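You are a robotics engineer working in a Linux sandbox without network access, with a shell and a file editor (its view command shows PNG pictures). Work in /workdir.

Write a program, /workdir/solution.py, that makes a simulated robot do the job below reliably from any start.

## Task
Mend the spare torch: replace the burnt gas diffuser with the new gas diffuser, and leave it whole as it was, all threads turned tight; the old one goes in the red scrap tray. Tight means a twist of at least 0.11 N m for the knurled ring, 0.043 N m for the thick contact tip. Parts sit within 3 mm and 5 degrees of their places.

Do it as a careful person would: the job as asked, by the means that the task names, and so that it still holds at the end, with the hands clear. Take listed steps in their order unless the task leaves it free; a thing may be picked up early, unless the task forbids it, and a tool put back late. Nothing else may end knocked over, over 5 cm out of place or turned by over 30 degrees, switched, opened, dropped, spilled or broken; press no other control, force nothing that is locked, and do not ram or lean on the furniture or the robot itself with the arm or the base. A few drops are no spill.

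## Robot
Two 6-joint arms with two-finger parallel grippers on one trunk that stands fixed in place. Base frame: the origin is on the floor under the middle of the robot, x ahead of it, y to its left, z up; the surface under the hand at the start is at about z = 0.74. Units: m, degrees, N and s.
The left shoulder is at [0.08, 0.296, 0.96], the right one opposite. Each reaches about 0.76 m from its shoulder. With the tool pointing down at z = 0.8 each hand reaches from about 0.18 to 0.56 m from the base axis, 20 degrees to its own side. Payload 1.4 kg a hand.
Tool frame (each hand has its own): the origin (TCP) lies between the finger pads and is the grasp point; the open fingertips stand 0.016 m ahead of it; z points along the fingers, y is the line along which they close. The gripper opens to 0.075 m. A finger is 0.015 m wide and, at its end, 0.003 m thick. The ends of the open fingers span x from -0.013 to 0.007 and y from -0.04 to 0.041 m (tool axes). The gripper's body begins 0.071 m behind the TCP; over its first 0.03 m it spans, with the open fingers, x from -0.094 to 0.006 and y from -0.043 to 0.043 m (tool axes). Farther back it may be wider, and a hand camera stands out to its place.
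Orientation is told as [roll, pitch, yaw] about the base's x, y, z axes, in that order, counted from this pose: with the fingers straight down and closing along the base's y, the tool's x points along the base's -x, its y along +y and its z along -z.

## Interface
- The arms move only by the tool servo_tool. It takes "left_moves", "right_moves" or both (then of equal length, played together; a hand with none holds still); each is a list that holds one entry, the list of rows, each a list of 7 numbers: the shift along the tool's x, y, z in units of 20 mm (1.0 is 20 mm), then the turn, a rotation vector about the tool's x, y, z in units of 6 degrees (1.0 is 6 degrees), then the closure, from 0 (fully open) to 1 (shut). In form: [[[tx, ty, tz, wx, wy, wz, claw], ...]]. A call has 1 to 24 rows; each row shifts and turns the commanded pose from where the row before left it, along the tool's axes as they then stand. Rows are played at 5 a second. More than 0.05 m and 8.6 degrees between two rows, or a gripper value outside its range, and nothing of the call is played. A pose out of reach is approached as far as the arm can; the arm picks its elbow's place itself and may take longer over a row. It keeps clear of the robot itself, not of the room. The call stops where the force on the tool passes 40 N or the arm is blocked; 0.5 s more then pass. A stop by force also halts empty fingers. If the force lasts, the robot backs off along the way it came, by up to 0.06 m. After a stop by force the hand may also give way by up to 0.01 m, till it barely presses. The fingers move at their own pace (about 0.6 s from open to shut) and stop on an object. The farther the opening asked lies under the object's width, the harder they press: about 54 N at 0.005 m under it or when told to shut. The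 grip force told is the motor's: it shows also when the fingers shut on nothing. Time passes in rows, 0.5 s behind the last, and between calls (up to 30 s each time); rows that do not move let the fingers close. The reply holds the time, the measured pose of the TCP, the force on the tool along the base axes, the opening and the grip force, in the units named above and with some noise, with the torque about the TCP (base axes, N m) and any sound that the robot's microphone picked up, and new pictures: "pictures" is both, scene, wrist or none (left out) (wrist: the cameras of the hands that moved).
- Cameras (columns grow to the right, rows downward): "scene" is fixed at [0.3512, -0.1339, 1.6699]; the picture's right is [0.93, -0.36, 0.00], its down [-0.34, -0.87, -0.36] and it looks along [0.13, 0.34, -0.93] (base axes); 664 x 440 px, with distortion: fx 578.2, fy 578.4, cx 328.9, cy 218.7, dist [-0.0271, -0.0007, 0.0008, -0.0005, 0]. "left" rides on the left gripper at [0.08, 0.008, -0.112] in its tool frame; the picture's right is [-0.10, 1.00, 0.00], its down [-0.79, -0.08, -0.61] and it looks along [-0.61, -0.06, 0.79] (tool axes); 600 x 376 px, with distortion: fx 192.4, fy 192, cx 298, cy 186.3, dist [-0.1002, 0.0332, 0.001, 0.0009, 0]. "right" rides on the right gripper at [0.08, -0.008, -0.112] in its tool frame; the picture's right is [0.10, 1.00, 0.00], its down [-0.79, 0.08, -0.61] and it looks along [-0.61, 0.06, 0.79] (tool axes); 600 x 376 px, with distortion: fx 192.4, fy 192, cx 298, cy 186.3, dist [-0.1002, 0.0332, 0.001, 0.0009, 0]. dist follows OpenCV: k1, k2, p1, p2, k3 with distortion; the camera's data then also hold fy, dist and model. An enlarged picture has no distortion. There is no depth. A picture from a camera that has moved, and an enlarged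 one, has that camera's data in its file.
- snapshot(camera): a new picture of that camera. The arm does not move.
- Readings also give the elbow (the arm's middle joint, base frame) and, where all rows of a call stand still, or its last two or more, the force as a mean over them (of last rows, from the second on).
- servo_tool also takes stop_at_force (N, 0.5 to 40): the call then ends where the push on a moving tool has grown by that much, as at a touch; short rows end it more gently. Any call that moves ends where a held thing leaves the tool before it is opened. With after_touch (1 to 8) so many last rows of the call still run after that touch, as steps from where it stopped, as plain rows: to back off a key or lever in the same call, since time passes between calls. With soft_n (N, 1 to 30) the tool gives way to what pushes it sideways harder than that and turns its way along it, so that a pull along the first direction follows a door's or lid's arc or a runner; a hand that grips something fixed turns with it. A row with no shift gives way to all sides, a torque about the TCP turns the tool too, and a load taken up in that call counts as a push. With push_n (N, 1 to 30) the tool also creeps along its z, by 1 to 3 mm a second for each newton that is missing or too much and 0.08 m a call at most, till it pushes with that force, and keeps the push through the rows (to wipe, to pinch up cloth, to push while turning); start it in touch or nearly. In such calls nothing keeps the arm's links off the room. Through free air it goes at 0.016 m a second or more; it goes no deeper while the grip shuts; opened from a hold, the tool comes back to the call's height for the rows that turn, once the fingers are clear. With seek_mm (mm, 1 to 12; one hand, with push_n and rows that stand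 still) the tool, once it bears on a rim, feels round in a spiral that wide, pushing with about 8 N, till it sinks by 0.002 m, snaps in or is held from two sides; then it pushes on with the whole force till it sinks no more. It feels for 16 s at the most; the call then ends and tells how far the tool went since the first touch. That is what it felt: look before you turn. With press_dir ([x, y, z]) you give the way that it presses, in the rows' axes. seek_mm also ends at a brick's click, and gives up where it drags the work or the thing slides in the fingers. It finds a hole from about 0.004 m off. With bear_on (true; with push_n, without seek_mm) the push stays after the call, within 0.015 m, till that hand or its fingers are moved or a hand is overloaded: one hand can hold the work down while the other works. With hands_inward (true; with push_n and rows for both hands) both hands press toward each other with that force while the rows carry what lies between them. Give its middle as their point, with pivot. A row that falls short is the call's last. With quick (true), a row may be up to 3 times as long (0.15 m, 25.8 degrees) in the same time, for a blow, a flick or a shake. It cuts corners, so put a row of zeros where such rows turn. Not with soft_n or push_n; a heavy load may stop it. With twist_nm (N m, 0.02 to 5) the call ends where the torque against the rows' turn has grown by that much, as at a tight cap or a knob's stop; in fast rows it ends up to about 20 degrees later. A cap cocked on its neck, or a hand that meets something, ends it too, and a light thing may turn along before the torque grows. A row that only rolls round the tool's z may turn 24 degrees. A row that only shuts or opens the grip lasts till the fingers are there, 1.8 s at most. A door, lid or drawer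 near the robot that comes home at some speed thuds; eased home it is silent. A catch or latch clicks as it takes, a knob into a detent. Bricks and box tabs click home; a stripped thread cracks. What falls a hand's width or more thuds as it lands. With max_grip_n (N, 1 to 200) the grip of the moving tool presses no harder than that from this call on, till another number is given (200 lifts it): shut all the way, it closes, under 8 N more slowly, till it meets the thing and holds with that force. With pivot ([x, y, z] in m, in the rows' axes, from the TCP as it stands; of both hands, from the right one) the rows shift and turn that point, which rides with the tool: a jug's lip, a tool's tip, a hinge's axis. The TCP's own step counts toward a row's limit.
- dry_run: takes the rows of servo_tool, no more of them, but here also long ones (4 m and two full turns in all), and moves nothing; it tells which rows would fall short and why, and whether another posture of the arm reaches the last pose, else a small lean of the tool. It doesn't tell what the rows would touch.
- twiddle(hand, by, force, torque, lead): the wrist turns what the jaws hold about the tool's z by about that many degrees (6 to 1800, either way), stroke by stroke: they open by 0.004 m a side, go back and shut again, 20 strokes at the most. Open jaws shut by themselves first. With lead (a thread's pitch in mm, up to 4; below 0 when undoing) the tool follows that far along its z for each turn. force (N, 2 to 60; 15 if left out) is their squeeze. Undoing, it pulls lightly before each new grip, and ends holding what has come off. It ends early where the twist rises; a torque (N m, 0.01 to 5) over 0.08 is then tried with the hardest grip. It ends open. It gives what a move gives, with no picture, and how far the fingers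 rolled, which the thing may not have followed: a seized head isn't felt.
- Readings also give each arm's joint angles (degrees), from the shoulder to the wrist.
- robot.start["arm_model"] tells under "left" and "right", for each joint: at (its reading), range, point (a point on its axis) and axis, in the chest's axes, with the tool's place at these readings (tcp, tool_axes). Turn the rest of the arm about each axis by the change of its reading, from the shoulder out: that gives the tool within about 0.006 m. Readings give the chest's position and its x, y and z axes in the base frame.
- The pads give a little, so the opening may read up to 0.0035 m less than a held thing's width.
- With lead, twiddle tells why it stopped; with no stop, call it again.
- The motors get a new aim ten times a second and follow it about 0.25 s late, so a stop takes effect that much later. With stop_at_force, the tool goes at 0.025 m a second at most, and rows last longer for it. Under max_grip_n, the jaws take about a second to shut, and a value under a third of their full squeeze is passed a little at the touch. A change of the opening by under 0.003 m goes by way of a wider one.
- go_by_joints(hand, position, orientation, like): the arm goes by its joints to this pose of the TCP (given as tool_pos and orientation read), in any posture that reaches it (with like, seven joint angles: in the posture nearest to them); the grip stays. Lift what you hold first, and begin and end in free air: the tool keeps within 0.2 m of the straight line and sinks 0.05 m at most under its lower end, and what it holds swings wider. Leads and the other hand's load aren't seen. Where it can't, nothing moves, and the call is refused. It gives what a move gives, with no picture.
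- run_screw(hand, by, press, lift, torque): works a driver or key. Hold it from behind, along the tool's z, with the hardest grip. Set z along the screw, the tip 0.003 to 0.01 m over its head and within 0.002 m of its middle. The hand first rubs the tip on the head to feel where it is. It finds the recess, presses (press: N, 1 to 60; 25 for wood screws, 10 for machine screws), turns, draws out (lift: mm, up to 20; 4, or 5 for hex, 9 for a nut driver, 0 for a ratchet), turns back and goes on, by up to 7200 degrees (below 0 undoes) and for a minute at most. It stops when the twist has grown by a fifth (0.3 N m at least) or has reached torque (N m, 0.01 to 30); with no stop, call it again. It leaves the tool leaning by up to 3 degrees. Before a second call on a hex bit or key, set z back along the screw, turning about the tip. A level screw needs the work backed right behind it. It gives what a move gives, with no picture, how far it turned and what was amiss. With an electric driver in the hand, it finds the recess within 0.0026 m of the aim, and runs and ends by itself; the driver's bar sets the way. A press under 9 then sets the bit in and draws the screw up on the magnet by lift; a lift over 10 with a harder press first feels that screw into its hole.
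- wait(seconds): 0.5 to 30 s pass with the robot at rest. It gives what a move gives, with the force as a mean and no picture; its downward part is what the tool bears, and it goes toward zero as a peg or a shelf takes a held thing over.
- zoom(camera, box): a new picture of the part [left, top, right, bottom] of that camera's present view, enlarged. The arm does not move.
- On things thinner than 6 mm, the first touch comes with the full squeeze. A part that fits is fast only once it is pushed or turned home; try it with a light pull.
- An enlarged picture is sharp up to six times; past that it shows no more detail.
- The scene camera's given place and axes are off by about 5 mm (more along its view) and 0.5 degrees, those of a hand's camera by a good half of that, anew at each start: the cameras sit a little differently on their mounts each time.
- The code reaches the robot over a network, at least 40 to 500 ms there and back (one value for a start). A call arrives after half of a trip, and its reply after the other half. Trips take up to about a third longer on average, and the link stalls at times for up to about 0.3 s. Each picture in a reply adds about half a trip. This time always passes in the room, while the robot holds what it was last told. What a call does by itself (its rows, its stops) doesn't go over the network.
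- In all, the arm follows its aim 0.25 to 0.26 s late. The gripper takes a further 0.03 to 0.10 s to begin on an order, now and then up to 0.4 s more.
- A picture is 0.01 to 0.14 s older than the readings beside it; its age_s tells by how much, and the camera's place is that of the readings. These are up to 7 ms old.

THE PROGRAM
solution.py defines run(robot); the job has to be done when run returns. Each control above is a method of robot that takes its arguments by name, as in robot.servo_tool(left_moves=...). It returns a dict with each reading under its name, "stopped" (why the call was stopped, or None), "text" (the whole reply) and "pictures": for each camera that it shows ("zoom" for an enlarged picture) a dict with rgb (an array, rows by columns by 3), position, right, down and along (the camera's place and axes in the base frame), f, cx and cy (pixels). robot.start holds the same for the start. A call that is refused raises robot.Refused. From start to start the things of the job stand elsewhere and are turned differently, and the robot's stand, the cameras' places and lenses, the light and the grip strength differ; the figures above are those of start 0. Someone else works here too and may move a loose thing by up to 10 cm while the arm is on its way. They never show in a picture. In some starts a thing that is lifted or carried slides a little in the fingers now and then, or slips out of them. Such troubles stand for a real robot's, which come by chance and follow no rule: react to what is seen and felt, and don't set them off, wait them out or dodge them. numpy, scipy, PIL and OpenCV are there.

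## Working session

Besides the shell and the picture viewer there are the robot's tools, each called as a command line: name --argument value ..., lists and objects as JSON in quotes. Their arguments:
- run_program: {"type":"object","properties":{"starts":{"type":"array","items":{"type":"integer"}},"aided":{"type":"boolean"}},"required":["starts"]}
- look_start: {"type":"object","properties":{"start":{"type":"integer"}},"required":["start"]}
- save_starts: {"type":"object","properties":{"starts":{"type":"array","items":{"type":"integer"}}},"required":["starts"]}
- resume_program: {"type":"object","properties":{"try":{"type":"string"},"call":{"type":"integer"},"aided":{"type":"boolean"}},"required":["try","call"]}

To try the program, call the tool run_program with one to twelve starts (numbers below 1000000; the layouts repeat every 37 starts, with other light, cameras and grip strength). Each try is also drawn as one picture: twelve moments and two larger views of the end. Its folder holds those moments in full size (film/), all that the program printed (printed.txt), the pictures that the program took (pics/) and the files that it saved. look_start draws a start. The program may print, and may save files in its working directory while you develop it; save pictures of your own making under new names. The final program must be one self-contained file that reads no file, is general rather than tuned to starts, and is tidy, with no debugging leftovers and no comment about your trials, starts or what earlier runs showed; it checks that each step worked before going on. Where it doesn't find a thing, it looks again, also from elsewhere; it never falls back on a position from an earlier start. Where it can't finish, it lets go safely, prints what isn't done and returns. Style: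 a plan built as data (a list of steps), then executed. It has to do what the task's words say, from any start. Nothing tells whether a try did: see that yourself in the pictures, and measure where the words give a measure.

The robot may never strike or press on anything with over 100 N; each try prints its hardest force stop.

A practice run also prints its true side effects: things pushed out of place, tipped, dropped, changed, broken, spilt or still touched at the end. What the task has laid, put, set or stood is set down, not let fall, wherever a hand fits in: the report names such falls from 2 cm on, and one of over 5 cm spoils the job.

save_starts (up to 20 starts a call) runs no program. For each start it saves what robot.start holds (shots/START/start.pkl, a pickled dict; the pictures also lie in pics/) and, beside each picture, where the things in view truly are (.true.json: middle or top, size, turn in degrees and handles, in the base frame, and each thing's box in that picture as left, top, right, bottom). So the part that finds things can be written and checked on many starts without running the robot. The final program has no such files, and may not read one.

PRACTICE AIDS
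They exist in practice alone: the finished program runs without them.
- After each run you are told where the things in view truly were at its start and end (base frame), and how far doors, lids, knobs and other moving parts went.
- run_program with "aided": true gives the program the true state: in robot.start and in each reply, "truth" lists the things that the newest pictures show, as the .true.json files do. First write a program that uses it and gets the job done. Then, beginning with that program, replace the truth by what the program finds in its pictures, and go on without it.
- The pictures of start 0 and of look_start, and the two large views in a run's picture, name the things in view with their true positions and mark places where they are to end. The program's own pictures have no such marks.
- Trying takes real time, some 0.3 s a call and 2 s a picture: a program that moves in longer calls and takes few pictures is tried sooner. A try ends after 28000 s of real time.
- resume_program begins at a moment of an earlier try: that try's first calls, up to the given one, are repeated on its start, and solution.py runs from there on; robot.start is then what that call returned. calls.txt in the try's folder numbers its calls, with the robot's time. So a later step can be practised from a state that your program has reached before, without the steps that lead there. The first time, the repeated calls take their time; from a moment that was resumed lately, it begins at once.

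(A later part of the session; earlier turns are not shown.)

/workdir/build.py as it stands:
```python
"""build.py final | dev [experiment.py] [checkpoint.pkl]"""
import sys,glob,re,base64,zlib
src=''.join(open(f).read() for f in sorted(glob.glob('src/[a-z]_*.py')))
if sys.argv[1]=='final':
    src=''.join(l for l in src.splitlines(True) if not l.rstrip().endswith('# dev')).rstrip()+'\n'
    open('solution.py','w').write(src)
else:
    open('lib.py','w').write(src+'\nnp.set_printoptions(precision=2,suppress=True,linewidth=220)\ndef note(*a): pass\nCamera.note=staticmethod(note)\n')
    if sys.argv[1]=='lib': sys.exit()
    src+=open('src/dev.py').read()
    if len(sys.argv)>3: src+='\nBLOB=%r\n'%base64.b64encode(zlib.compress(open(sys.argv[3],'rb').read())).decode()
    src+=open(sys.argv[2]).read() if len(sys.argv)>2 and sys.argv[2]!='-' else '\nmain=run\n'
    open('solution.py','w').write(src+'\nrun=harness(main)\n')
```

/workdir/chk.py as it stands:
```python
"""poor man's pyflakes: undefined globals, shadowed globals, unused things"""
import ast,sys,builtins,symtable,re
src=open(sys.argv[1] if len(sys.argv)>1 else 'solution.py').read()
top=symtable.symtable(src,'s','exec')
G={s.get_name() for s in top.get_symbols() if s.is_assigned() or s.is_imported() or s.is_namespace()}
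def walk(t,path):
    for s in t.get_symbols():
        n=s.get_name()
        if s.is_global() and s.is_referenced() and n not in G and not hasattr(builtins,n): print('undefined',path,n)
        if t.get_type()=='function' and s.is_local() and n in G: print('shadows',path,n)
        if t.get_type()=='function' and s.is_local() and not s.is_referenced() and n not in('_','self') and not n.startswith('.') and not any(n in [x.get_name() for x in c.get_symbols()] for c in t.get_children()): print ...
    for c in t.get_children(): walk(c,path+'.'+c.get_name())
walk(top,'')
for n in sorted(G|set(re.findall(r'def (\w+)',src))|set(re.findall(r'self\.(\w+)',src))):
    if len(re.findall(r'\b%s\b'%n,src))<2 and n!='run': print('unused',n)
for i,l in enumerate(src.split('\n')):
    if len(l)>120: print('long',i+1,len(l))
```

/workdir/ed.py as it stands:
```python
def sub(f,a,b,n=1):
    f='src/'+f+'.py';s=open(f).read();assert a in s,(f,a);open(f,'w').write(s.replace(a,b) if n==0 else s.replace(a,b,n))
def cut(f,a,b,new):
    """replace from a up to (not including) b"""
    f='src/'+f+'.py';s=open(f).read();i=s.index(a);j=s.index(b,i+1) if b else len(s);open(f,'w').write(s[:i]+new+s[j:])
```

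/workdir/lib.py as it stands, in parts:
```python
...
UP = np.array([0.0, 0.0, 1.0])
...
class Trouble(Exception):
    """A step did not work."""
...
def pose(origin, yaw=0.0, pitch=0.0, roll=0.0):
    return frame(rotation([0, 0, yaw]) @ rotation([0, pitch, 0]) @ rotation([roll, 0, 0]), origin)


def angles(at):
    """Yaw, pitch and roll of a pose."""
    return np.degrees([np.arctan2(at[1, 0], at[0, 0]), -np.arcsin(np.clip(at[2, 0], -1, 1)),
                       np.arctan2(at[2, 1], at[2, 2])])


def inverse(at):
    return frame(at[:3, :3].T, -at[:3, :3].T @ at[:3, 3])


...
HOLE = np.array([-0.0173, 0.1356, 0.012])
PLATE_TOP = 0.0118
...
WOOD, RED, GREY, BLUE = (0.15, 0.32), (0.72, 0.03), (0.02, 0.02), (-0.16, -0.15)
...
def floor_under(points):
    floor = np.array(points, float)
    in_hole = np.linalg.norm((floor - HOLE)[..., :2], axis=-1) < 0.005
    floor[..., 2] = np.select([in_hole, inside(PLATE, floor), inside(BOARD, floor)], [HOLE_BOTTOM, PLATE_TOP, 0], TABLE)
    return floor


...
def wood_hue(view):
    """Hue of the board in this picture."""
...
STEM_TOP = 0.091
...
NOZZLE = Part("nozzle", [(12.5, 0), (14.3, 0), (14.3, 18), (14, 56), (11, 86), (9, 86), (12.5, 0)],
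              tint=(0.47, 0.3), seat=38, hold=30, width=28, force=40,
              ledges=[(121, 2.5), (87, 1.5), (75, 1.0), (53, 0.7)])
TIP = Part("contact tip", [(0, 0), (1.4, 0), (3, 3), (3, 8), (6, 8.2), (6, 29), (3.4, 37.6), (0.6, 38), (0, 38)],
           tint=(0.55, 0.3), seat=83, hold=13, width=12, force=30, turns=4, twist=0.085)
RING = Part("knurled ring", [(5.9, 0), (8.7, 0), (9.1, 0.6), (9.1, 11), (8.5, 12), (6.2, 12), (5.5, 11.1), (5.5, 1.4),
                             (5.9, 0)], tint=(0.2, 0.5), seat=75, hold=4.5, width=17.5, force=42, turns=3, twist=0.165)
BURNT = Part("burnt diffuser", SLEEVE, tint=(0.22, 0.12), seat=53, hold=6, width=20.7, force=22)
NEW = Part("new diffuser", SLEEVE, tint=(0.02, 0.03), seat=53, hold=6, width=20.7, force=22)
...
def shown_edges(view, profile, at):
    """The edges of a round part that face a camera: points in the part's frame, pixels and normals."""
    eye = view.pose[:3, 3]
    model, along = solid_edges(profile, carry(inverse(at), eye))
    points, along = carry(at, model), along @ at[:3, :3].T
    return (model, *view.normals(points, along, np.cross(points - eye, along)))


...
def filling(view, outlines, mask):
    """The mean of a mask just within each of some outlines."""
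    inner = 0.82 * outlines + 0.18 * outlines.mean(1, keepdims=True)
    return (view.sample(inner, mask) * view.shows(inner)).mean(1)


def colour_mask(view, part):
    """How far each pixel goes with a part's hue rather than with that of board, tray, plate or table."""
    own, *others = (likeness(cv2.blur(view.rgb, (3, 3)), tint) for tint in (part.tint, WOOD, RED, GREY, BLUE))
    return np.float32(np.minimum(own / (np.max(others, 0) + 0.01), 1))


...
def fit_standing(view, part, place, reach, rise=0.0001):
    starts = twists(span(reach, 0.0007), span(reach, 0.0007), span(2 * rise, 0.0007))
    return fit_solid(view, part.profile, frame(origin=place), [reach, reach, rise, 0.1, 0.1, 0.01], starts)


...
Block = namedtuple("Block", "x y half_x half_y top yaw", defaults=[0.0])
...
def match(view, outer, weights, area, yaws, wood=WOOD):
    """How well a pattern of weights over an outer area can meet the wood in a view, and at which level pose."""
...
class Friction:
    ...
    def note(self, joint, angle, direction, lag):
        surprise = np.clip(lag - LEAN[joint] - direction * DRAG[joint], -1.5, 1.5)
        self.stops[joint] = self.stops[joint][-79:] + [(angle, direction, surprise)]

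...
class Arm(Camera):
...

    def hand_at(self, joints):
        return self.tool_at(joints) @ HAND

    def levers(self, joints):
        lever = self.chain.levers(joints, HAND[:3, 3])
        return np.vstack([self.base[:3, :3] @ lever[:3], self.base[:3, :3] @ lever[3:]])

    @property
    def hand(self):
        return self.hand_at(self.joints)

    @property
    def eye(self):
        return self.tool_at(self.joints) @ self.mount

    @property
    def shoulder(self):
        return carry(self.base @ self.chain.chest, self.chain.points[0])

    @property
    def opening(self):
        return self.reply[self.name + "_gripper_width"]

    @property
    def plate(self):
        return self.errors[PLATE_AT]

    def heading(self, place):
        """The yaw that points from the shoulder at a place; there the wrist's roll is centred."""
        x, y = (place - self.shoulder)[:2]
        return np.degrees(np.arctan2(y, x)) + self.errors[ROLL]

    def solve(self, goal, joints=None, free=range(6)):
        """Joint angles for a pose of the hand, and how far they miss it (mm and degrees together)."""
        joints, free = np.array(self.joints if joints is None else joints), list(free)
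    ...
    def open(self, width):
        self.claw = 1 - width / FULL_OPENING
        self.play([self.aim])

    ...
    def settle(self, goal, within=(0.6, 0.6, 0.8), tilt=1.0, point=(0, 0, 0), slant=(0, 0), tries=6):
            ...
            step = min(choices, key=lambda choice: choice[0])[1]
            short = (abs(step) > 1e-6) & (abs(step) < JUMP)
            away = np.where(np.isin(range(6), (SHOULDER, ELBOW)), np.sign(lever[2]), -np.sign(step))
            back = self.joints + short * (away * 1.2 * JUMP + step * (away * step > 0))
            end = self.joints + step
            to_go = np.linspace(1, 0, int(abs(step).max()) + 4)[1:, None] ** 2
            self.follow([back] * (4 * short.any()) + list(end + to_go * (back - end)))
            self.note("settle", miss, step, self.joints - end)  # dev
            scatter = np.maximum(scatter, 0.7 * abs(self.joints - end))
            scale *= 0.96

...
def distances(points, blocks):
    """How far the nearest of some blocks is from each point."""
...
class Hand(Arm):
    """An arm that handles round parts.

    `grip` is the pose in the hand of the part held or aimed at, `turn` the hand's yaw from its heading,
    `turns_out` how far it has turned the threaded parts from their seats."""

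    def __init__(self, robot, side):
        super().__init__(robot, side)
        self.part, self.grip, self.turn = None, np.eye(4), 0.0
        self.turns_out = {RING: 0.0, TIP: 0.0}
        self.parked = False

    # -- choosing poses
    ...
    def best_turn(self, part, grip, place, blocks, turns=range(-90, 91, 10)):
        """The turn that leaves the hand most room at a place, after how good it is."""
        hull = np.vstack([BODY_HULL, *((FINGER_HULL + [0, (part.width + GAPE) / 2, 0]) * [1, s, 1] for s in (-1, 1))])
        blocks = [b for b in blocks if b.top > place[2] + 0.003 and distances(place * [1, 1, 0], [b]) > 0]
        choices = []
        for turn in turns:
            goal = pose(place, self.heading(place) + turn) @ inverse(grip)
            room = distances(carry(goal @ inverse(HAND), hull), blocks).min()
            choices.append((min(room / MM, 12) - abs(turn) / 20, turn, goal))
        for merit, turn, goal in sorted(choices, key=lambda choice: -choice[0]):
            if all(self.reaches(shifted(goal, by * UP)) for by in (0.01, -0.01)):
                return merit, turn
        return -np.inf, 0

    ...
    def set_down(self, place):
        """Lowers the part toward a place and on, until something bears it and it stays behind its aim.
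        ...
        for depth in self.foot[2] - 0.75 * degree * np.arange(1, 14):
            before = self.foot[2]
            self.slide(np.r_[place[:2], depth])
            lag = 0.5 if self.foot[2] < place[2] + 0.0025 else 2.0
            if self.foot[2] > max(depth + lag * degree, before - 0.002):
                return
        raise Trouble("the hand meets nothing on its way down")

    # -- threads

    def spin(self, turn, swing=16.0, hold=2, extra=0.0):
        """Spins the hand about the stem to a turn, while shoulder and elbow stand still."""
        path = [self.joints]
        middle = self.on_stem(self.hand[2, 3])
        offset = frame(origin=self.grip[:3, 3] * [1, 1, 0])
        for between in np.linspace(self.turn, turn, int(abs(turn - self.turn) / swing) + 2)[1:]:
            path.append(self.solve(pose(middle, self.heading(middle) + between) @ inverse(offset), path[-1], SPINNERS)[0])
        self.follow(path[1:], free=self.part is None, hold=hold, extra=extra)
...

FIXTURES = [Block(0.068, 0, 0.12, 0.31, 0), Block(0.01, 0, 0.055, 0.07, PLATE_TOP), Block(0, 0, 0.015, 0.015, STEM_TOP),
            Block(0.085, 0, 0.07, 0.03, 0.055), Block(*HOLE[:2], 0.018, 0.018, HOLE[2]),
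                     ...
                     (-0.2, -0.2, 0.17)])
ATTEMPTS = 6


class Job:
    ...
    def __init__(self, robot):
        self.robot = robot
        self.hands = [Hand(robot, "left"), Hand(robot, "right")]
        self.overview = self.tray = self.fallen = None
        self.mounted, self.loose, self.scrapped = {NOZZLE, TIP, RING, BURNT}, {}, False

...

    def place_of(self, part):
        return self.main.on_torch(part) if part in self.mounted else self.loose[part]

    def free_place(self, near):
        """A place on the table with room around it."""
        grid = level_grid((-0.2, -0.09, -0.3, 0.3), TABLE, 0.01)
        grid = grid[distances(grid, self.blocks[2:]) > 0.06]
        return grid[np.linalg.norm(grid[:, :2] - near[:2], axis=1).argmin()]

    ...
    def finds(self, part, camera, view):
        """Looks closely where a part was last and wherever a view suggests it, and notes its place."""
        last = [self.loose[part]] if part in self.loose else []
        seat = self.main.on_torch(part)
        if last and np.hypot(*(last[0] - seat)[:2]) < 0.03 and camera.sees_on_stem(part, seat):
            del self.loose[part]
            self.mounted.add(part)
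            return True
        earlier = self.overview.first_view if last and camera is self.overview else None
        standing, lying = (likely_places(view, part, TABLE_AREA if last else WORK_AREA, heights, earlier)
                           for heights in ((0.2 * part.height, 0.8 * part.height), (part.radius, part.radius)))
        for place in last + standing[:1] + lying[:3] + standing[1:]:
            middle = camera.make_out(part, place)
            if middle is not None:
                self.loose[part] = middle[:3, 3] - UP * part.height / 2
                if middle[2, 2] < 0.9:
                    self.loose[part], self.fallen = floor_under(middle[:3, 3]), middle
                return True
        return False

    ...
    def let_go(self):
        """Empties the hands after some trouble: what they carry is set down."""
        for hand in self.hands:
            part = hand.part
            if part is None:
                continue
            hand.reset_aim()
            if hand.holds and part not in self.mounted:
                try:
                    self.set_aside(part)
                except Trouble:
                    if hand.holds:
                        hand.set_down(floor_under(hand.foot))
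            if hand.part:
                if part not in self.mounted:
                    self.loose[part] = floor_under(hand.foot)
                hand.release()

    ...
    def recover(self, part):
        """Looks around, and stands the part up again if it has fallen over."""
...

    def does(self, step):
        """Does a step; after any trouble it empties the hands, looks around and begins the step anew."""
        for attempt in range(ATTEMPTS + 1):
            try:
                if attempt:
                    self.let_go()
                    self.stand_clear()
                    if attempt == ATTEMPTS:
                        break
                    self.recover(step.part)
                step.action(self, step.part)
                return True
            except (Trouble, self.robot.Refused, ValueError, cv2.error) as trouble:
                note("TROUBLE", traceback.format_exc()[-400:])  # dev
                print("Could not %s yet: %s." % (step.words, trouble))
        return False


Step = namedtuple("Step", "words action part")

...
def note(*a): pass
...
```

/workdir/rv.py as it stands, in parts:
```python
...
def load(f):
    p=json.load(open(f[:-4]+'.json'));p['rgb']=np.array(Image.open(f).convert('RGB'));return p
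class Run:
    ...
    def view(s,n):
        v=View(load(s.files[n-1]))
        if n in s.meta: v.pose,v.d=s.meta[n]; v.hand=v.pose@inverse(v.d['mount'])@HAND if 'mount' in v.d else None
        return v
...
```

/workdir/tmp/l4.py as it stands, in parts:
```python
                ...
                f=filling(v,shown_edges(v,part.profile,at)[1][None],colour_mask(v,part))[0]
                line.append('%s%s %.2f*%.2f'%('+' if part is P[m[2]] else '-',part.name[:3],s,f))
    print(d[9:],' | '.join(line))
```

View /workdir/tmp/m.png

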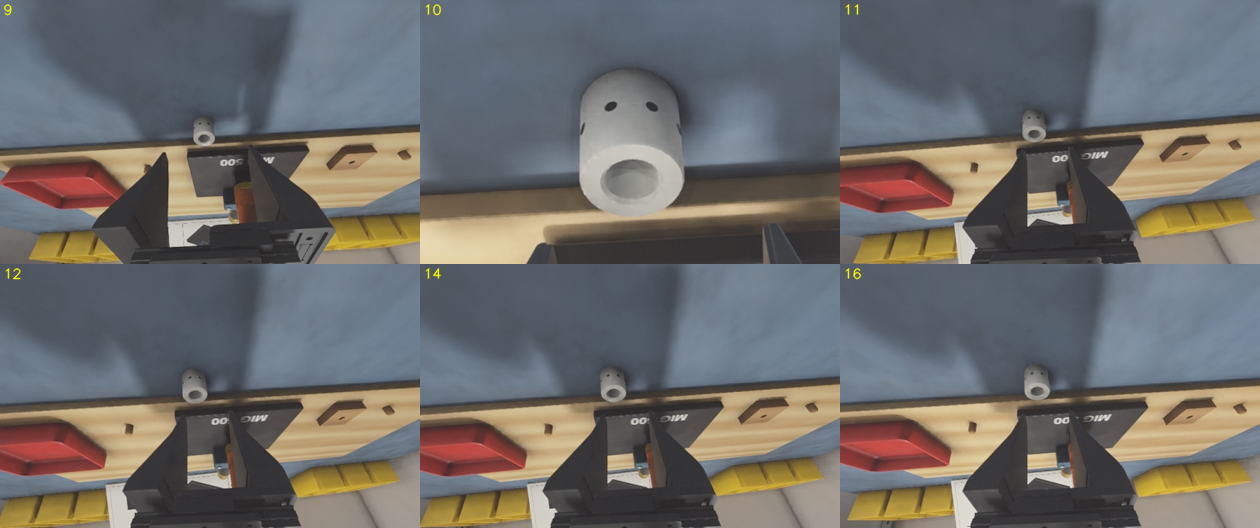

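```bash
cd /workdir; python3 - <<'E'
import glob,re,numpy as np
M=[]
for d in glob.glob('runs/020_*')+glob.glob('runs/023_*'):
    for l in open(d+'/dbg.txt'):
        if ' settle ' in l:
            r=np.array(re.findall(r'\[(.*?)\]',l)[2].split(),float); M.append((abs(r).max(),d,l[:14],r))
M.sort(key=lambda m:-m[0]); print(len(M)); [print(*m) for m in M[:8]]
E
```

```text
749
1.7 runs/020_start6 #203 p56 341s  [-0.02 -0.3  -1.7  -1.05 -0.56 -0.03]
1.13 runs/020_start40 #252 p72 422s  [-0.01  0.15  0.63 -1.13 -0.   -0.09]
1.09 runs/020_start13 #243 p72 412s  [-0.    0.1  -0.34  1.09 -0.01  0.05]
1.02 runs/020_start17 #373 p112 642s [-0.01  0.53 -1.02  0.41  0.02  0.02]
0.98 runs/020_start19 #577 p139 943s [ 0.06 -0.11  0.98 -0.22  0.03  0.03]
0.97 runs/020_start40 #101 p30 170s  [-0.01  0.97 -0.3  -0.26  0.11  0.02]
0.97 runs/020_start6 #118 p33 199s  [ 0.08  0.01  0.97 -0.71 -0.01 -0.  ]
0.94 runs/020_start15 #432 p114 658s [ 0.03  0.41 -0.94  0.03  0.16  0.01]
```

```bash
cd /workdir; cat > tmp/l6.py <<'E'
import sys,re,time; sys.path.insert(0,'.')
from rv import *
P={p.name:p for p in (NOZZLE,TIP,RING,BURNT,NEW)}
out={}
for d in sorted(glob.glob('runs/02[0234]_*')+glob.glob('runs/019_*')):
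    R=Run(d[5:])
    for l in open(d+'/dbg.txt'):
        m=re.match(r'#(\d+) p(\d+) \S+ (?:make_out|spot) (scene) ([a-z ]+) \[(.*?)\] \[(.*?)\] (\[.*?\] )?(\S+)',l)
        if m and float(m[8])>.5 and (not m[7] or m[7].endswith(' 1.] ')):
            v=R.view(int(m[2])); pl=np.array(m[5].split(),float)*1e-3; part=P[m[4]]
            w=R.view(3); red,blue=np.subtract(WOOD,wood_hue(w)); g=np.exp([red,0,-blue],dtype=np.float32);w.rgb=w.rgb*g;red,blue=np.subtract(WOOD,wood_hue(w)); v.rgb=v.rgb*g*np.exp([red,0,-blue],dtype=np.float32)
            s,at=fit_standing(v,part,pl,part.radius+.004); f=filling(v,shown_edges(v,part.profile,at)[1][None],colour_mask(v,part))[0]
            out.setdefault(m[4],[]).append('%.2f*%.2f'%(s,f))
for k,v in out.items(): print(k,*v)
E
python3 tmp/l6.py
```

```text
new diffuser 0.84*0.99 0.83*0.99 0.87*0.99 0.86*0.99 0.91*0.94 0.91*0.94 0.85*0.98 0.83*0.98 0.82*0.86 0.86*0.87 0.85*0.86 0.90*0.87 0.87*0.86 0.85*0.87 0.85*0.87 0.86*0.87 0.85*0.87 0.87*0.92 0.88*0.92 0.86*0.89 0.85*0.89 0.83*0.80 0.82*0.80 0.84*0.99 0.84*0.99 0.93*0.99 0.93*0.99 0.87*0.94 0.86*0.94 0.93*0.96 0.85*0.98 0.87*0.90 0.89*0.99 0.89*0.99 0.86*0.95 0.87*0.99 0.87*0.99 0.81*0.99 0.87*0.89 0.84*0.99 0.87*0.94 0.87*0.96 0.89*0.99 0.83*0.90 0.83*0.85 0.86*0.96 0.86*0.95 0.84*0.99 0.89*0.99 0.89*0.99 0.89*0.99 0.89*0.99 0.82*0.90 0.81*0.99 0.84*0.88 0.87*0.98 0.85*0.99
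nozzle 0.80*0.89 0.77*0.84 0.74*0.83 0.78*0.93 0.79*1.00 0.78*0.96 0.59*0.68 0.76*1.00 0.24*0.10 0.71*0.81 0.78*1.00 0.66*0.74 0.50*0.81 0.64*0.40 0.80*0.87 0.75*0.40 0.78*0.41 0.81*0.87 0.78*0.99 0.78*0.84 0.52*0.76 0.52*0.76 0.54*0.72 0.52*0.76 0.81*0.99 0.82*1.00 0.80*1.00 0.82*1.00 0.79*1.00
contact tip 0.87*0.95 0.85*0.25 0.81*0.97 0.76*0.82 0.87*1.00 0.75*0.91 0.60*0.26 0.75*0.85 0.80*0.84 0.81*0.98 0.71*0.83 0.80*0.88 0.79*1.00 0.77*0.76 0.55*0.25 0.78*0.99
knurled ring 0.78*0.74 0.48*0.62 0.81*0.76 0.78*0.67 0.83*0.67 0.88*0.72 0.74*0.69 0.58*0.66 0.69*0.68 0.41*0.60 0.93*0.90 0.68*0.51 0.74*0.69 0.90*0.88 0.75*0.56 0.42*0.64 0.78*0.74
burnt diffuser 0.86*0.76 0.81*0.77 0.79*0.75 0.77*0.80 0.75*0.74 0.72*0.79 0.80*0.77 0.90*0.84 0.89*1.00 0.89*1.00 0.90*1.00 0.90*1.00 0.90*1.00 0.76*0.78 0.82*0.73 0.87*0.82 0.94*1.00 0.96*1.00 0.96*1.00 0.97*0.99 0.76*0.80 0.97*1.00 0.97*1.00 0.96*1.00 0.96*1.00 0.97*1.00
```

```bash
cd /workdir; python3 - <<'E'
from ed import *
cut('f_job','FIXTURES = [','RESTS =','''BOARD_BLOCKS = [Block(0.068, 0, 0.12, 0.31, 0), Block(0.01, 0, 0.055, 0.07, PLATE_TOP)]
NECK = Block(0.085, 0, 0.07, 0.03, 0.055)
HOLDER = Block(*HOLE[:2], 0.018, 0.018, HOLE[2])
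PEGS = [Block(-0.015, 0.204, 0.005, 0.005, 0.02), Block(-0.016, -0.123, 0.005, 0.005, 0.02)]
POSTER = Block(0.37, 0, 0.1, 0.25, 0.3)
''')
cut('f_job','''    @property
    def blocks(self):''','''    def place_of''','''    @property
    def stem(self):
        return Block(0, 0, 0.015, 0.015, max([STEM_TOP] + [part.seat + part.height for part in self.mounted]))

    @property
    def things(self):
        """What stands on the board and the table, as blocks."""
        parts = [Block(x, y, part.radius, part.radius, z + part.height) for part, (x, y, z) in self.loose.items()]
        return [self.stem, NECK, HOLDER, *PEGS, POSTER, self.tray, *parts]

    @property
    def blocks(self):
        return BOARD_BLOCKS + self.things

    @property
    def cruise(self):
        """A height above everything on the bench."""
        return self.stem.top + 0.018

''')
sub('f_job','distances(grid, self.blocks[2:])','distances(grid, self.things)')
sub('f_job','''            if middle is not None:
                self.loose[part] = middle[:3, 3] - UP * part.height / 2
                if middle[2, 2] < 0.9:
                    self.loose[part], self.fallen = floor_under(middle[:3, 3]), middle
                return True''','''            if middle is not None and distances(middle[:3, 3], [self.stem, NECK]) > 0:
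                self.loose[part], self.fallen = floor_under(middle[:3, 3]), middle if middle[2, 2] < 0.9 else None
                return True''')
sub('d_arm','''            scatter = np.maximum(scatter''','''            if abs(self.joints - end).max() > 3.5:
                raise Trouble("something is in the %s hand's way" % self.name)
            scatter = np.maximum(scatter''')
sub('f_job','''                    if hand.holds:
                        hand.set_down(floor_under(hand.foot))''','''                    if hand.holds:
                        hand.lay_down()''')
sub('e_hand','''    # -- threads
''','''    def lay_down(self):
        """Lowers the part right where it is, without turning the hand."""
        foot, yaw = self.foot, angles(self.hand)[0]
        self.grip, self.turn = inverse(self.hand) @ pose(foot, yaw), yaw - self.heading(foot)
        self.set_down(floor_under(foot) + 0.03 * UP)

    # -- threads
''')
sub('e_hand','''    `turns_out` how far''','''    `favoured` the turn that it tries first, `turns_out` how far''')
sub('e_hand','self.part, self.grip, self.turn = None, np.eye(4), 0.0','self.part, self.grip, self.turn, self.favoured = None, np.eye(4), 0.0, 0.0')
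sub('e_hand','abs(turn) / 20, turn, goal','abs(turn - self.favoured) / 20, turn, goal')
sub('f_job','ATTEMPTS = 6\n','ATTEMPT_TURNS = (0, 0, 40, -40, 70, -70)\n')
cut('f_job','''    def does(self, step):''','''Step = namedtuple''','''    def calm_down(self):
        """Empties the hands and takes them away, as far as that can be done."""
        for action in (self.let_go, self.let_go, self.stand_clear, self.stand_clear):
            try:
                action()
            except self.mishaps as trouble:
                note("TROUBLE", traceback.format_exc()[-400:])  # dev
                print("Could not take the hands clear yet: %s." % trouble)

    def does(self, step):
        """Does a step; after any trouble it empties the hands, looks around and begins anew from another side."""
        for attempt, turn in enumerate(ATTEMPT_TURNS):
            for hand in self.hands:
                hand.favoured = turn
            try:
                if attempt:
                    self.recover(step.part)
                step.action(self, step.part)
                return True
            except self.mishaps as trouble:
                note("TROUBLE", traceback.format_exc()[-400:])  # dev
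                print("Could not %s yet: %s." % (step.words, trouble))
                self.calm_down()
        return False


''')
sub('f_job','''        self.robot = robot
''','''        self.robot, self.mishaps = robot, (Trouble, robot.Refused, ValueError, cv2.error)
''')
E
python3 build.py dev; python3 chk.py | grep "undefined\|shadows"
```

```text
undefined .run BLOB
undefined .run HOOK
shadows .harness main
shadows .harness run
```

run_program --starts '[37,38,39,41,42,43,44,45,46,47,48,18]' --aided true

```text
start 37: the program ran to its end; ended at 1107 s after 605 calls; force stops 0; side effects: none; picture: runs/025_start37/film.png
truly, at the start (base frame, m): new gas diffuser middle [0.417, 0.049, 0.761], turned 120.0 degrees; thick contact tip middle [0.452, 0.2, 0.852], turned -90.0 degrees; copper nozzle middle [0.452, 0.2, 0.831], turned -90.0 degrees; scrap top [0.52, 0.057, 0.754], turned 3.0 degrees; spare torch neck middle [0.505, 0.2, 0.795], turned -90.0 degrees; torch parts board middle [0.52, 0.2, 0.751], turned -90.0 degrees; red scrap tray middle [0.52, 0.057, 0.762], turned 3.0 degrees
truly, at the end (base frame, m): new gas diffuser middle [0.452, 0.2, 0.814], turned -170.0 degrees; thick contact tip middle [0.451, 0.2, 0.852], turned -29.0 degrees; copper nozzle middle [0.45, 0.2, 0.831], turned -88.0 degrees; burnt gas diffuser middle [0.518, 0.058, 0.765], turned -104.0 degrees; scrap top [0.52, 0.057, 0.754], turned 3.0 degrees
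The torch is mended.

start 38: the program ran to its end; ended at 1011 s after 605 calls; force stops 0; side effects: none; picture: runs/025_start38/film.png
truly, at the start (base frame, m): new gas diffuser middle [0.379, 0.052, 0.751], turned 153.0 degrees; thick contact tip middle [0.452, 0.1, 0.852], turned -90.0 degrees; copper nozzle middle [0.452, 0.1, 0.831], turned -90.0 degrees; scrap top [0.46, -0.135, 0.754], turned -90.0 degrees; spare torch neck middle [0.505, 0.1, 0.795], turned -90.0 degrees; red scrap tray middle [0.46, -0.135, 0.762], turned -90.0 degrees; torch parts board middle [0.52, 0.1, 0.751], turned -90.0 degrees
truly, at the end (base frame, m): new gas diffuser middle [0.452, 0.099, 0.814], turned 123.0 degrees; thick contact tip middle [0.451, 0.1, 0.852], turned -32.0 degrees; copper nozzle middle [0.451, 0.1, 0.831], turned -91.0 degrees; burnt gas diffuser middle [0.46, -0.139, 0.765], turned -111.0 degrees; scrap top [0.46, -0.135, 0.754], turned -90.0 degrees
The torch is mended.

start 39: the program ran to its end; ended at 1389 s after 715 calls; force stops 0; side effects: none; picture: runs/025_start39/film.png
truly, at the start (base frame, m): new gas diffuser middle [0.566, -0.071, 0.761], turned -139.0 degrees; copper nozzle middle [0.502, 0.05, 0.831], turned -90.0 degrees; scrap top [0.51, -0.185, 0.754], turned -90.0 degrees; red scrap tray middle [0.51, -0.185, 0.762], turned -90.0 degrees; spare torch neck middle [0.555, 0.05, 0.795], turned -90.0 degrees; torch parts board middle [0.57, 0.05, 0.751], turned -90.0 degrees
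truly, at the end (base frame, m): thick contact tip middle [0.5, 0.051, 0.852], turned 16.0 degrees; copper nozzle middle [0.501, 0.051, 0.832], turned -89.0 degrees; burnt gas diffuser middle [0.509, -0.183, 0.765], turned -139.0 degrees; scrap top [0.509, -0.185, 0.754], turned -90.0 degrees
The torch is mended.

start 41: the program ran to its end; ended at 1032 s after 621 calls; force stops 0; side effects: none; picture: runs/025_start41/film.png
truly, at the start (base frame, m): new gas diffuser middle [0.49, -0.057, 0.761], turned -125.0 degrees; thick contact tip middle [0.502, 0.15, 0.852], turned -90.0 degrees; copper nozzle middle [0.502, 0.15, 0.831], turned -90.0 degrees; scrap top [0.391, 0.005, 0.749], turned 23.0 degrees; red scrap tray middle [0.39, 0.005, 0.758], turned 23.0 degrees; spare torch neck middle [0.555, 0.15, 0.795], turned -90.0 degrees; torch parts board middle [0.57, 0.15, 0.751], turned -90.0 degrees
truly, at the end (base frame, m): new gas diffuser middle [0.502, 0.15, 0.814], turned -105.0 degrees; thick contact tip middle [0.502, 0.15, 0.852], turned -31.0 degrees; copper nozzle middle [0.501, 0.15, 0.832], turned -88.0 degrees; burnt gas diffuser middle [0.392, 0.006, 0.76], turned -111.0 degrees; scrap top [0.389, 0.004, 0.749], turned 23.0 degrees
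The torch is mended.

start 42: the program ran to its end; ended at 1023 s after 624 calls; force stops 0; side effects: none; picture: runs/025_start42/film.png
truly, at the start (base frame, m): new gas diffuser middle [0.474, -0.004, 0.761], turned -132.0 degrees; thick contact tip middle [0.452, 0.1, 0.852], turned -90.0 degrees; copper nozzle middle [0.452, 0.1, 0.831], turned -90.0 degrees; scrap top [0.46, -0.135, 0.754], turned -90.0 degrees; red scrap tray middle [0.46, -0.135, 0.762], turned -90.0 degrees; spare torch neck middle [0.505, 0.1, 0.795], turned -90.0 degrees; torch parts board middle [0.52, 0.1, 0.751], turned -90.0 degrees
truly, at the end (base frame, m): new gas diffuser middle [0.45, 0.1, 0.814], turned -124.0 degrees; thick contact tip middle [0.451, 0.1, 0.852], turned -34.0 degrees; copper nozzle middle [0.45, 0.1, 0.831], turned -91.0 degrees; burnt gas diffuser middle [0.458, -0.138, 0.765], turned -111.0 degrees; scrap top [0.46, -0.135, 0.754], turned -90.0 degrees
Could not start the knurled ring on its thread yet: the knurled ring is not where it was.
The torch is mended.

start 43: the program ran to its end; ended at 1067 s after 631 calls; force stops 0; side effects: none; picture: runs/025_start43/film.png
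truly, at the start (base frame, m): new gas diffuser middle [0.365, -0.046, 0.751], turned -126.0 degrees; thick contact tip middle [0.452, 0.1, 0.852], turned -90.0 degrees; copper nozzle middle [0.452, 0.1, 0.831], turned -90.0 degrees; scrap top [0.511, -0.076, 0.754], turned 76.0 degrees; spare torch neck middle [0.505, 0.1, 0.795], turned -90.0 degrees; red scrap tray middle [0.511, -0.076, 0.762], turned 76.0 degrees; torch parts board middle [0.52, 0.1, 0.751], turned -90.0 degrees
truly, at the end (base frame, m): new gas diffuser middle [0.452, 0.1, 0.814], turned -103.0 degrees; thick contact tip middle [0.451, 0.1, 0.852], turned -28.0 degrees; copper nozzle middle [0.451, 0.1, 0.832], turned -90.0 degrees; burnt gas diffuser middle [0.513, -0.077, 0.765], turned -104.0 degrees; scrap top [0.511, -0.076, 0.754], turned 76.0 degrees
The torch is mended.

start 44: the program ran to its end; ended at 1395 s after 773 calls; force stops 0; side effects: none; picture: runs/025_start44/film.png
truly, at the start (base frame, m): new gas diffuser middle [0.397, -0.077, 0.751], turned 138.0 degrees; thick contact tip middle [0.502, 0.05, 0.852], turned -90.0 degrees; copper nozzle middle [0.502, 0.05, 0.831], turned -90.0 degrees; scrap top [0.553, -0.138, 0.754], turned 99.0 degrees; spare torch neck middle [0.555, 0.05, 0.795], turned -90.0 degrees; red scrap tray middle [0.553, -0.138, 0.762], turned 99.0 degrees; torch parts board middle [0.57, 0.05, 0.751], turned -90.0 degrees
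truly, at the end (base frame, m): new gas diffuser middle [0.501, 0.051, 0.814], turned 154.0 degrees; thick contact tip middle [0.5, 0.051, 0.852], turned 51.0 degrees; copper nozzle middle [0.501, 0.05, 0.831], turned -91.0 degrees; burnt gas diffuser middle [0.549, -0.14, 0.765], turned -136.0 degrees; scrap top [0.553, -0.138, 0.754], turned 99.0 degrees
The torch is mended.

start 45: the program ran to its end; ended at 974 s after 622 calls; force stops 0; side effects: none; picture: runs/025_start45/film.png
truly, at the start (base frame, m): new gas diffuser middle [0.34, -0.04, 0.751], turned -81.0 degrees; thick contact tip middle [0.452, 0.1, 0.852], turned -90.0 degrees; copper nozzle middle [0.452, 0.1, 0.831], turned -90.0 degrees; scrap top [0.46, -0.135, 0.754], turned -90.0 degrees; spare torch neck middle [0.505, 0.1, 0.795], turned -90.0 degrees; red scrap tray middle [0.46, -0.135, 0.762], turned -90.0 degrees; torch parts board middle [0.52, 0.1, 0.751], turned -90.0 degrees
truly, at the end (base frame, m): new gas diffuser middle [0.451, 0.1, 0.814], turned -57.0 degrees; thick contact tip middle [0.451, 0.1, 0.852], turned -28.0 degrees; copper nozzle middle [0.451, 0.1, 0.831], turned -86.0 degrees; burnt gas diffuser middle [0.461, -0.142, 0.765], turned -112.0 degrees; scrap top [0.46, -0.135, 0.754], turned -90.0 degrees
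The torch is mended.

start 46: the program ran to its end; ended at 1098 s after 627 calls; force stops 0; side effects: none; picture: runs/025_start46/film.png
truly, at the start (base frame, m): new gas diffuser middle [0.443, 0.05, 0.761], turned 141.0 degrees; thick contact tip middle [0.452, 0.15, 0.852], turned -90.0 degrees; copper nozzle middle [0.452, 0.15, 0.831], turned -90.0 degrees; scrap top [0.401, -0.06, 0.754], turned -153.0 degrees; red scrap tray middle [0.401, -0.06, 0.762], turned -153.0 degrees; spare torch neck middle [0.505, 0.15, 0.795], turned -90.0 degrees; torch parts board middle [0.52, 0.15, 0.751], turned -90.0 degrees
truly, at the end (base frame, m): new gas diffuser middle [0.452, 0.15, 0.814], turned 72.0 degrees; thick contact tip middle [0.451, 0.15, 0.852], turned -31.0 degrees; copper nozzle middle [0.451, 0.15, 0.831], turned -93.0 degrees; burnt gas diffuser middle [0.403, -0.063, 0.765], turned -116.0 degrees; scrap top [0.401, -0.06, 0.754], turned -153.0 degrees
Could not pull the nozzle off yet: the nozzle is not in the fingers.
The torch is mended.

start 47: the program ran to its end; ended at 961 s after 618 calls; force stops 0; side effects: none; picture: runs/025_start47/film.png
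truly, at the start (base frame, m): new gas diffuser middle [0.403, 0.046, 0.751], turned -19.0 degrees; thick contact tip middle [0.502, 0.15, 0.852], turned -90.0 degrees; copper nozzle middle [0.502, 0.15, 0.831], turned -90.0 degrees; scrap top [0.51, -0.085, 0.754], turned -90.0 degrees; spare torch neck middle [0.555, 0.15, 0.795], turned -90.0 degrees; red scrap tray middle [0.51, -0.085, 0.762], turned -90.0 degrees; torch parts board middle [0.57, 0.15, 0.751], turned -90.0 degrees
truly, at the end (base frame, m): new gas diffuser middle [0.502, 0.15, 0.814], turned -1.0 degrees; thick contact tip middle [0.502, 0.15, 0.852], turned -31.0 degrees; copper nozzle middle [0.501, 0.15, 0.831], turned -92.0 degrees; burnt gas diffuser middle [0.505, -0.083, 0.765], turned -111.0 degrees; scrap top [0.51, -0.085, 0.754], turned -90.0 degrees
The torch is mended.

start 48: the program ran to its end; ended at 980 s after 649 calls; force stops 0; side effects: none; picture: runs/025_start48/film.png
truly, at the start (base frame, m): new gas diffuser middle [0.456, 0.005, 0.761], turned -108.0 degrees; thick contact tip middle [0.452, 0.1, 0.852], turned -90.0 degrees; copper nozzle middle [0.452, 0.1, 0.831], turned -90.0 degrees; scrap top [0.427, -0.113, 0.754], turned -156.0 degrees; red scrap tray middle [0.427, -0.113, 0.762], turned -156.0 degrees; spare torch neck middle [0.504, 0.1, 0.795], turned -90.0 degrees; torch parts board middle [0.52, 0.1, 0.751], turned -90.0 degrees
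truly, at the end (base frame, m): new gas diffuser middle [0.452, 0.101, 0.814], turned -113.0 degrees; thick contact tip middle [0.452, 0.1, 0.852], turned -34.0 degrees; copper nozzle middle [0.452, 0.1, 0.832], turned -95.0 degrees; burnt gas diffuser middle [0.423, -0.109, 0.765], turned -112.0 degrees; scrap top [0.427, -0.113, 0.754], turned -156.0 degrees
Could not start the knurled ring on its thread yet: the knurled ring is not where it was.
Could not start the knurled ring on its thread yet: the knurled ring is not where it was.
The torch is mended.

start 18: the program ran to its end; ended at 503 s after 283 calls; force stops 0; side effects: none; picture: runs/025_start18/film.png
truly, at the start (base frame, m): new gas diffuser middle [0.347, 0.042, 0.751], turned 158.0 degrees; thick contact tip middle [0.452, 0.1, 0.852], turned -90.0 degrees; copper nozzle middle [0.452, 0.1, 0.831], turned -90.0 degrees; scrap top [0.463, -0.091, 0.754], turned -111.0 degrees; spare torch neck middle [0.504, 0.1, 0.795], turned -90.0 degrees; red scrap tray middle [0.463, -0.091, 0.762], turned -111.0 degrees; torch parts board middle [0.52, 0.1, 0.751], turned -90.0 degrees
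truly, at the end (base frame, m): new gas diffuser middle [0.347, 0.042, 0.751], turned 158.0 degrees; knurled ring middle [0.353, 0.238, 0.746], turned -57.0 degrees; thick contact tip middle [0.434, 0.235, 0.773], turned -12.0 degrees; copper nozzle middle [0.342, 0.359, 0.783], turned -50.0 degrees; burnt gas diffuser middle [0.467, -0.092, 0.765], turned -108.0 degrees; scrap top [0.463, -0.091, 0.754], turned -111.0 degrees
Could not put the burnt diffuser in the scrap tray yet: the burnt diffuser is not in the tray.
Could not put the burnt diffuser in the scrap tray yet: the burnt diffuser is not where it was.
Could not put the burnt diffuser in the scrap tray yet: the burnt diffuser is not where it was.
Could not put the burnt diffuser in the scrap tray yet: the burnt diffuser is not in the tray.
Could not put the burnt diffuser in the scrap tray yet: the burnt diffuser is not where it was.
Could not put the burnt diffuser in the scrap tray yet: the burnt diffuser is not in the tray.
Not done: put the burnt diffuser in the scrap tray; slide the new diffuser on; start the knurled ring on its thread; tighten the knurled ring; start the contact tip in its thread; tighten the contact tip; press the nozzle on; see that the burnt diffuser is still in the tray; take the hands clear.
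```

```bash
cd /workdir; grep -H " tight " runs/025_*/dbg.txt | sed 's/runs.025_//;s/.dbg.txt//' | cut -c1-150; cat > tmp/yaws.py <<'E'
import sys,pickle,glob,re
for d in sorted(sum((glob.glob('runs/%s_*'%a) for a in sys.argv[1:]),[])):
    log=pickle.load(open(d+'/log.pkl','rb')); last={}
    for n,k,r in log:
        for t in r.get('truth') or []: last[t['name']]=t
    print(d[5:], *['%s %s %s'%(n[:7],last[n]['centre'],last[n]['yaw']) for n in ('knurled ring','thick contact tip') if n in last])
E
python3 tmp/yaws.py 019 020 025
```

```text
start37:#386 p102 720s tight -0.0556 0.06 [0.06, 0.06, 0.04, 0.08, 0.16, 0.17, 0.2, 0.27]
start37:#529 p124 964s tight 0.0111 0.055 [0.08, 0.08, 0.03, 0.08, 0.14, 0.08, 0.15, 0.23]
start38:#398 p105 686s tight -0.0389 0.06 [0.06, 0.06, 0.12, 0.13, 0.15, 0.19, 0.22, 0.3]
start38:#541 p127 908s tight 0.0222 0.05 [0.06, 0.05, 0.05, 0.06, 0.09, 0.11, 0.14, 0.15]
start39:#509 p137 1014s tight -0.0833 0.055 [0.08, 0.09, 0.15, 0.17, 0.26, 0.13, 0.23, 0.34]
start39:#653 p160 1278s tight 0.172 0.05 [0.03, 0.04, 0.02, 0.05, 0.04, 0.06, 0.13, 0.14]
start41:#408 p102 698s tight -0.0611 0.055 [0.08, 0.16, 0.11, 0.13, 0.12, 0.21, 0.2, 0.28]
start41:#560 p125 937s tight -0.0111 0.055 [0.05, 0.0, 0.02, 0.07, 0.05, 0.06, 0.11, 0.21]
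start42:#411 p109 695s tight -0.0722 0.06 [0.11, 0.15, 0.21, 0.2, 0.16, 0.06, 0.18, 0.29]
start42:#552 p131 905s tight 0.0167 0.05 [0.04, 0.08, 0.1, 0.12, 0.11, 0.1, 0.15, 0.14]
start43:#422 p108 744s tight -0.0111 0.06 [0.05, 0.09, 0.12, 0.13, 0.12, 0.18, 0.25, 0.26]
start43:#566 p131 961s tight -0.0111 0.055 [0.06, 0.08, 0.1, 0.09, 0.11, 0.09, 0.17, 0.11]
start44:#520 p135 954s tight -0.0222 0.055 [0.06, 0.06, 0.07, 0.12, 0.16, 0.19, 0.19, 0.3]
start44:#696 p162 1258s tight 0.0667 0.055 [0.06, 0.01, 0.06, 0.07, 0.07, 0.1, 0.13, 0.17]
start45:#404 p102 653s tight -0.0611 0.055 [0.07, 0.06, 0.09, 0.07, 0.18, 0.18, 0.23, 0.26]
start45:#549 p123 862s tight -4.23e-15 0.05 [0.06, 0.05, 0.07, 0.1, 0.12, 0.09, 0.17, 0.17]
start46:#417 p109 748s tight -0.0333 0.055 [0.03, 0.04, 0.04, 0.05, 0.08, 0.17, 0.22, 0.26]
start46:#561 p132 983s tight -0.00556 0.055 [0.06, 0.08, 0.06, 0.08, 0.08, 0.1, 0.17, 0.18]
start47:#403 p104 649s tight -0.0278 0.055 [0.05, 0.04, 0.08, 0.1, 0.14, 0.15, 0.22, 0.23]
start47:#547 p127 851s tight -0.0167 0.0525 [0.06, 0.05, 0.05, 0.08, 0.09, 0.11, 0.14, 0.18]
start48:#418 p110 648s tight -0.0389 0.055 [0.06, 0.13, 0.16, 0.16, 0.16, 0.12, 0.24, 0.24]
start48:#581 p133 883s tight -0.0167 0.04 [0.03, 0.03, 0.03, 0.06, 0.08, 0.1, 0.12, 0.16]
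019_start1 knurled [0.452, 0.1, 0.831] -114.0 thick c [0.452, 0.1, 0.852] -31.0
019_start10 knurled [0.501, 0.15, 0.831] -84.0 thick c [0.501, 0.15, 0.852] -30.0
019_start11 knurled [0.452, 0.1, 0.831] -88.0 thick c [0.452, 0.1, 0.852] -33.0
019_start12 knurled [0.354, 0.239, 0.746] -61.0 thick c [0.435, 0.234, 0.773] -13.0
019_start2 knurled [0.501, 0.05, 0.831] -83.0 thick c [0.501, 0.05, 0.852] -11.0
019_start3 knurled [0.451, 0.1, 0.831] -89.0 thick c [0.451, 0.1, 0.852] -28.0
019_start4 knurled [0.501, 0.15, 0.831] -79.0 thick c [0.501, 0.15, 0.852] -30.0
019_start40 knurled [0.353, 0.239, 0.746] -57.0 thick c [0.436, 0.235, 0.773] -13.0
019_start5 knurled [0.451, 0.1, 0.831] -84.0 thick c [0.451, 0.1, 0.852] -31.0
019_start7 knurled [0.501, 0.05, 0.831] -85.0 thick c [0.501, 0.05, 0.852] -32.0
019_start8 knurled [0.451, 0.101, 0.831] -83.0 thick c [0.451, 0.101, 0.852] -31.0
019_start9 knurled [0.355, 0.289, 0.746] -53.0 thick c [0.435, 0.285, 0.773] -10.0
020_start0 knurled [0.452, 0.2, 0.831] -80.0 thick c [0.452, 0.2, 0.852] -33.0
020_start12 knurled [0.451, 0.1, 0.831] -92.0 thick c [0.452, 0.1, 0.852] -30.0
020_start13 knurled [0.451, 0.1, 0.831] -80.0 thick c [0.451, 0.1, 0.852] -32.0
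020_start14 knurled [0.451, 0.1, 0.831] -86.0 thick c [0.451, 0.1, 0.852] -33.0
020_start15 knurled [0.501, 0.2, 0.831] -88.0 thick c [0.502, 0.2, 0.852] -22.0
020_start16 knurled [0.451, 0.15, 0.831] -90.0 thick c [0.451, 0.15, 0.852] -28.0
020_start17 knurled [0.501, 0.2, 0.831] -86.0 thick c [0.502, 0.2, 0.852] -34.0
020_start18 knurled [0.451, 0.1, 0.831] -85.0 thick c [0.451, 0.1, 0.852] -33.0
020_start19 knurled [0.452, 0.1, 0.831] -88.0 thick c [0.452, 0.1, 0.852] -33.0
020_start40 knurled [0.451, 0.1, 0.831] -86.0 thick c [0.451, 0.1, 0.852] -25.0
020_start6 knurled [0.452, 0.1, 0.831] -77.0 thick c [0.452, 0.1, 0.852] -33.0
020_start9 knurled [0.452, 0.15, 0.831] -86.0 thick c [0.452, 0.15, 0.852] -29.0
025_start18 knurled [0.353, 0.238, 0.746] -57.0 thick c [0.434, 0.235, 0.773] -12.0
025_start37 knurled [0.451, 0.2, 0.831] -84.0 thick c [0.451, 0.2, 0.852] -29.0
025_start38 knurled [0.451, 0.1, 0.831] -89.0 thick c [0.451, 0.1, 0.852] -32.0
025_start39 knurled [0.5, 0.051, 0.831] -79.0 thick c [0.5, 0.051, 0.852] 16.0
025_start41 knurled [0.502, 0.15, 0.831] -84.0 thick c [0.502, 0.15, 0.852] -31.0
025_start42 knurled [0.451, 0.1, 0.831] -100.0 thick c [0.451, 0.1, 0.852] -34.0
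025_start43 knurled [0.451, 0.1, 0.831] -87.0 thick c [0.451, 0.1, 0.852] -28.0
025_start44 knurled [0.5, 0.051, 0.831] -88.0 thick c [0.5, 0.051, 0.852] 51.0
025_start45 knurled [0.451, 0.1, 0.831] -85.0 thick c [0.451, 0.1, 0.852] -28.0
025_start46 knurled [0.451, 0.15, 0.831] -83.0 thick c [0.451, 0.15, 0.852] -31.0
025_start47 knurled [0.502, 0.15, 0.831] -78.0 thick c [0.502, 0.15, 0.852] -31.0
025_start48 knurled [0.452, 0.1, 0.831] 174.0 thick c [0.452, 0.1, 0.852] -34.0
```

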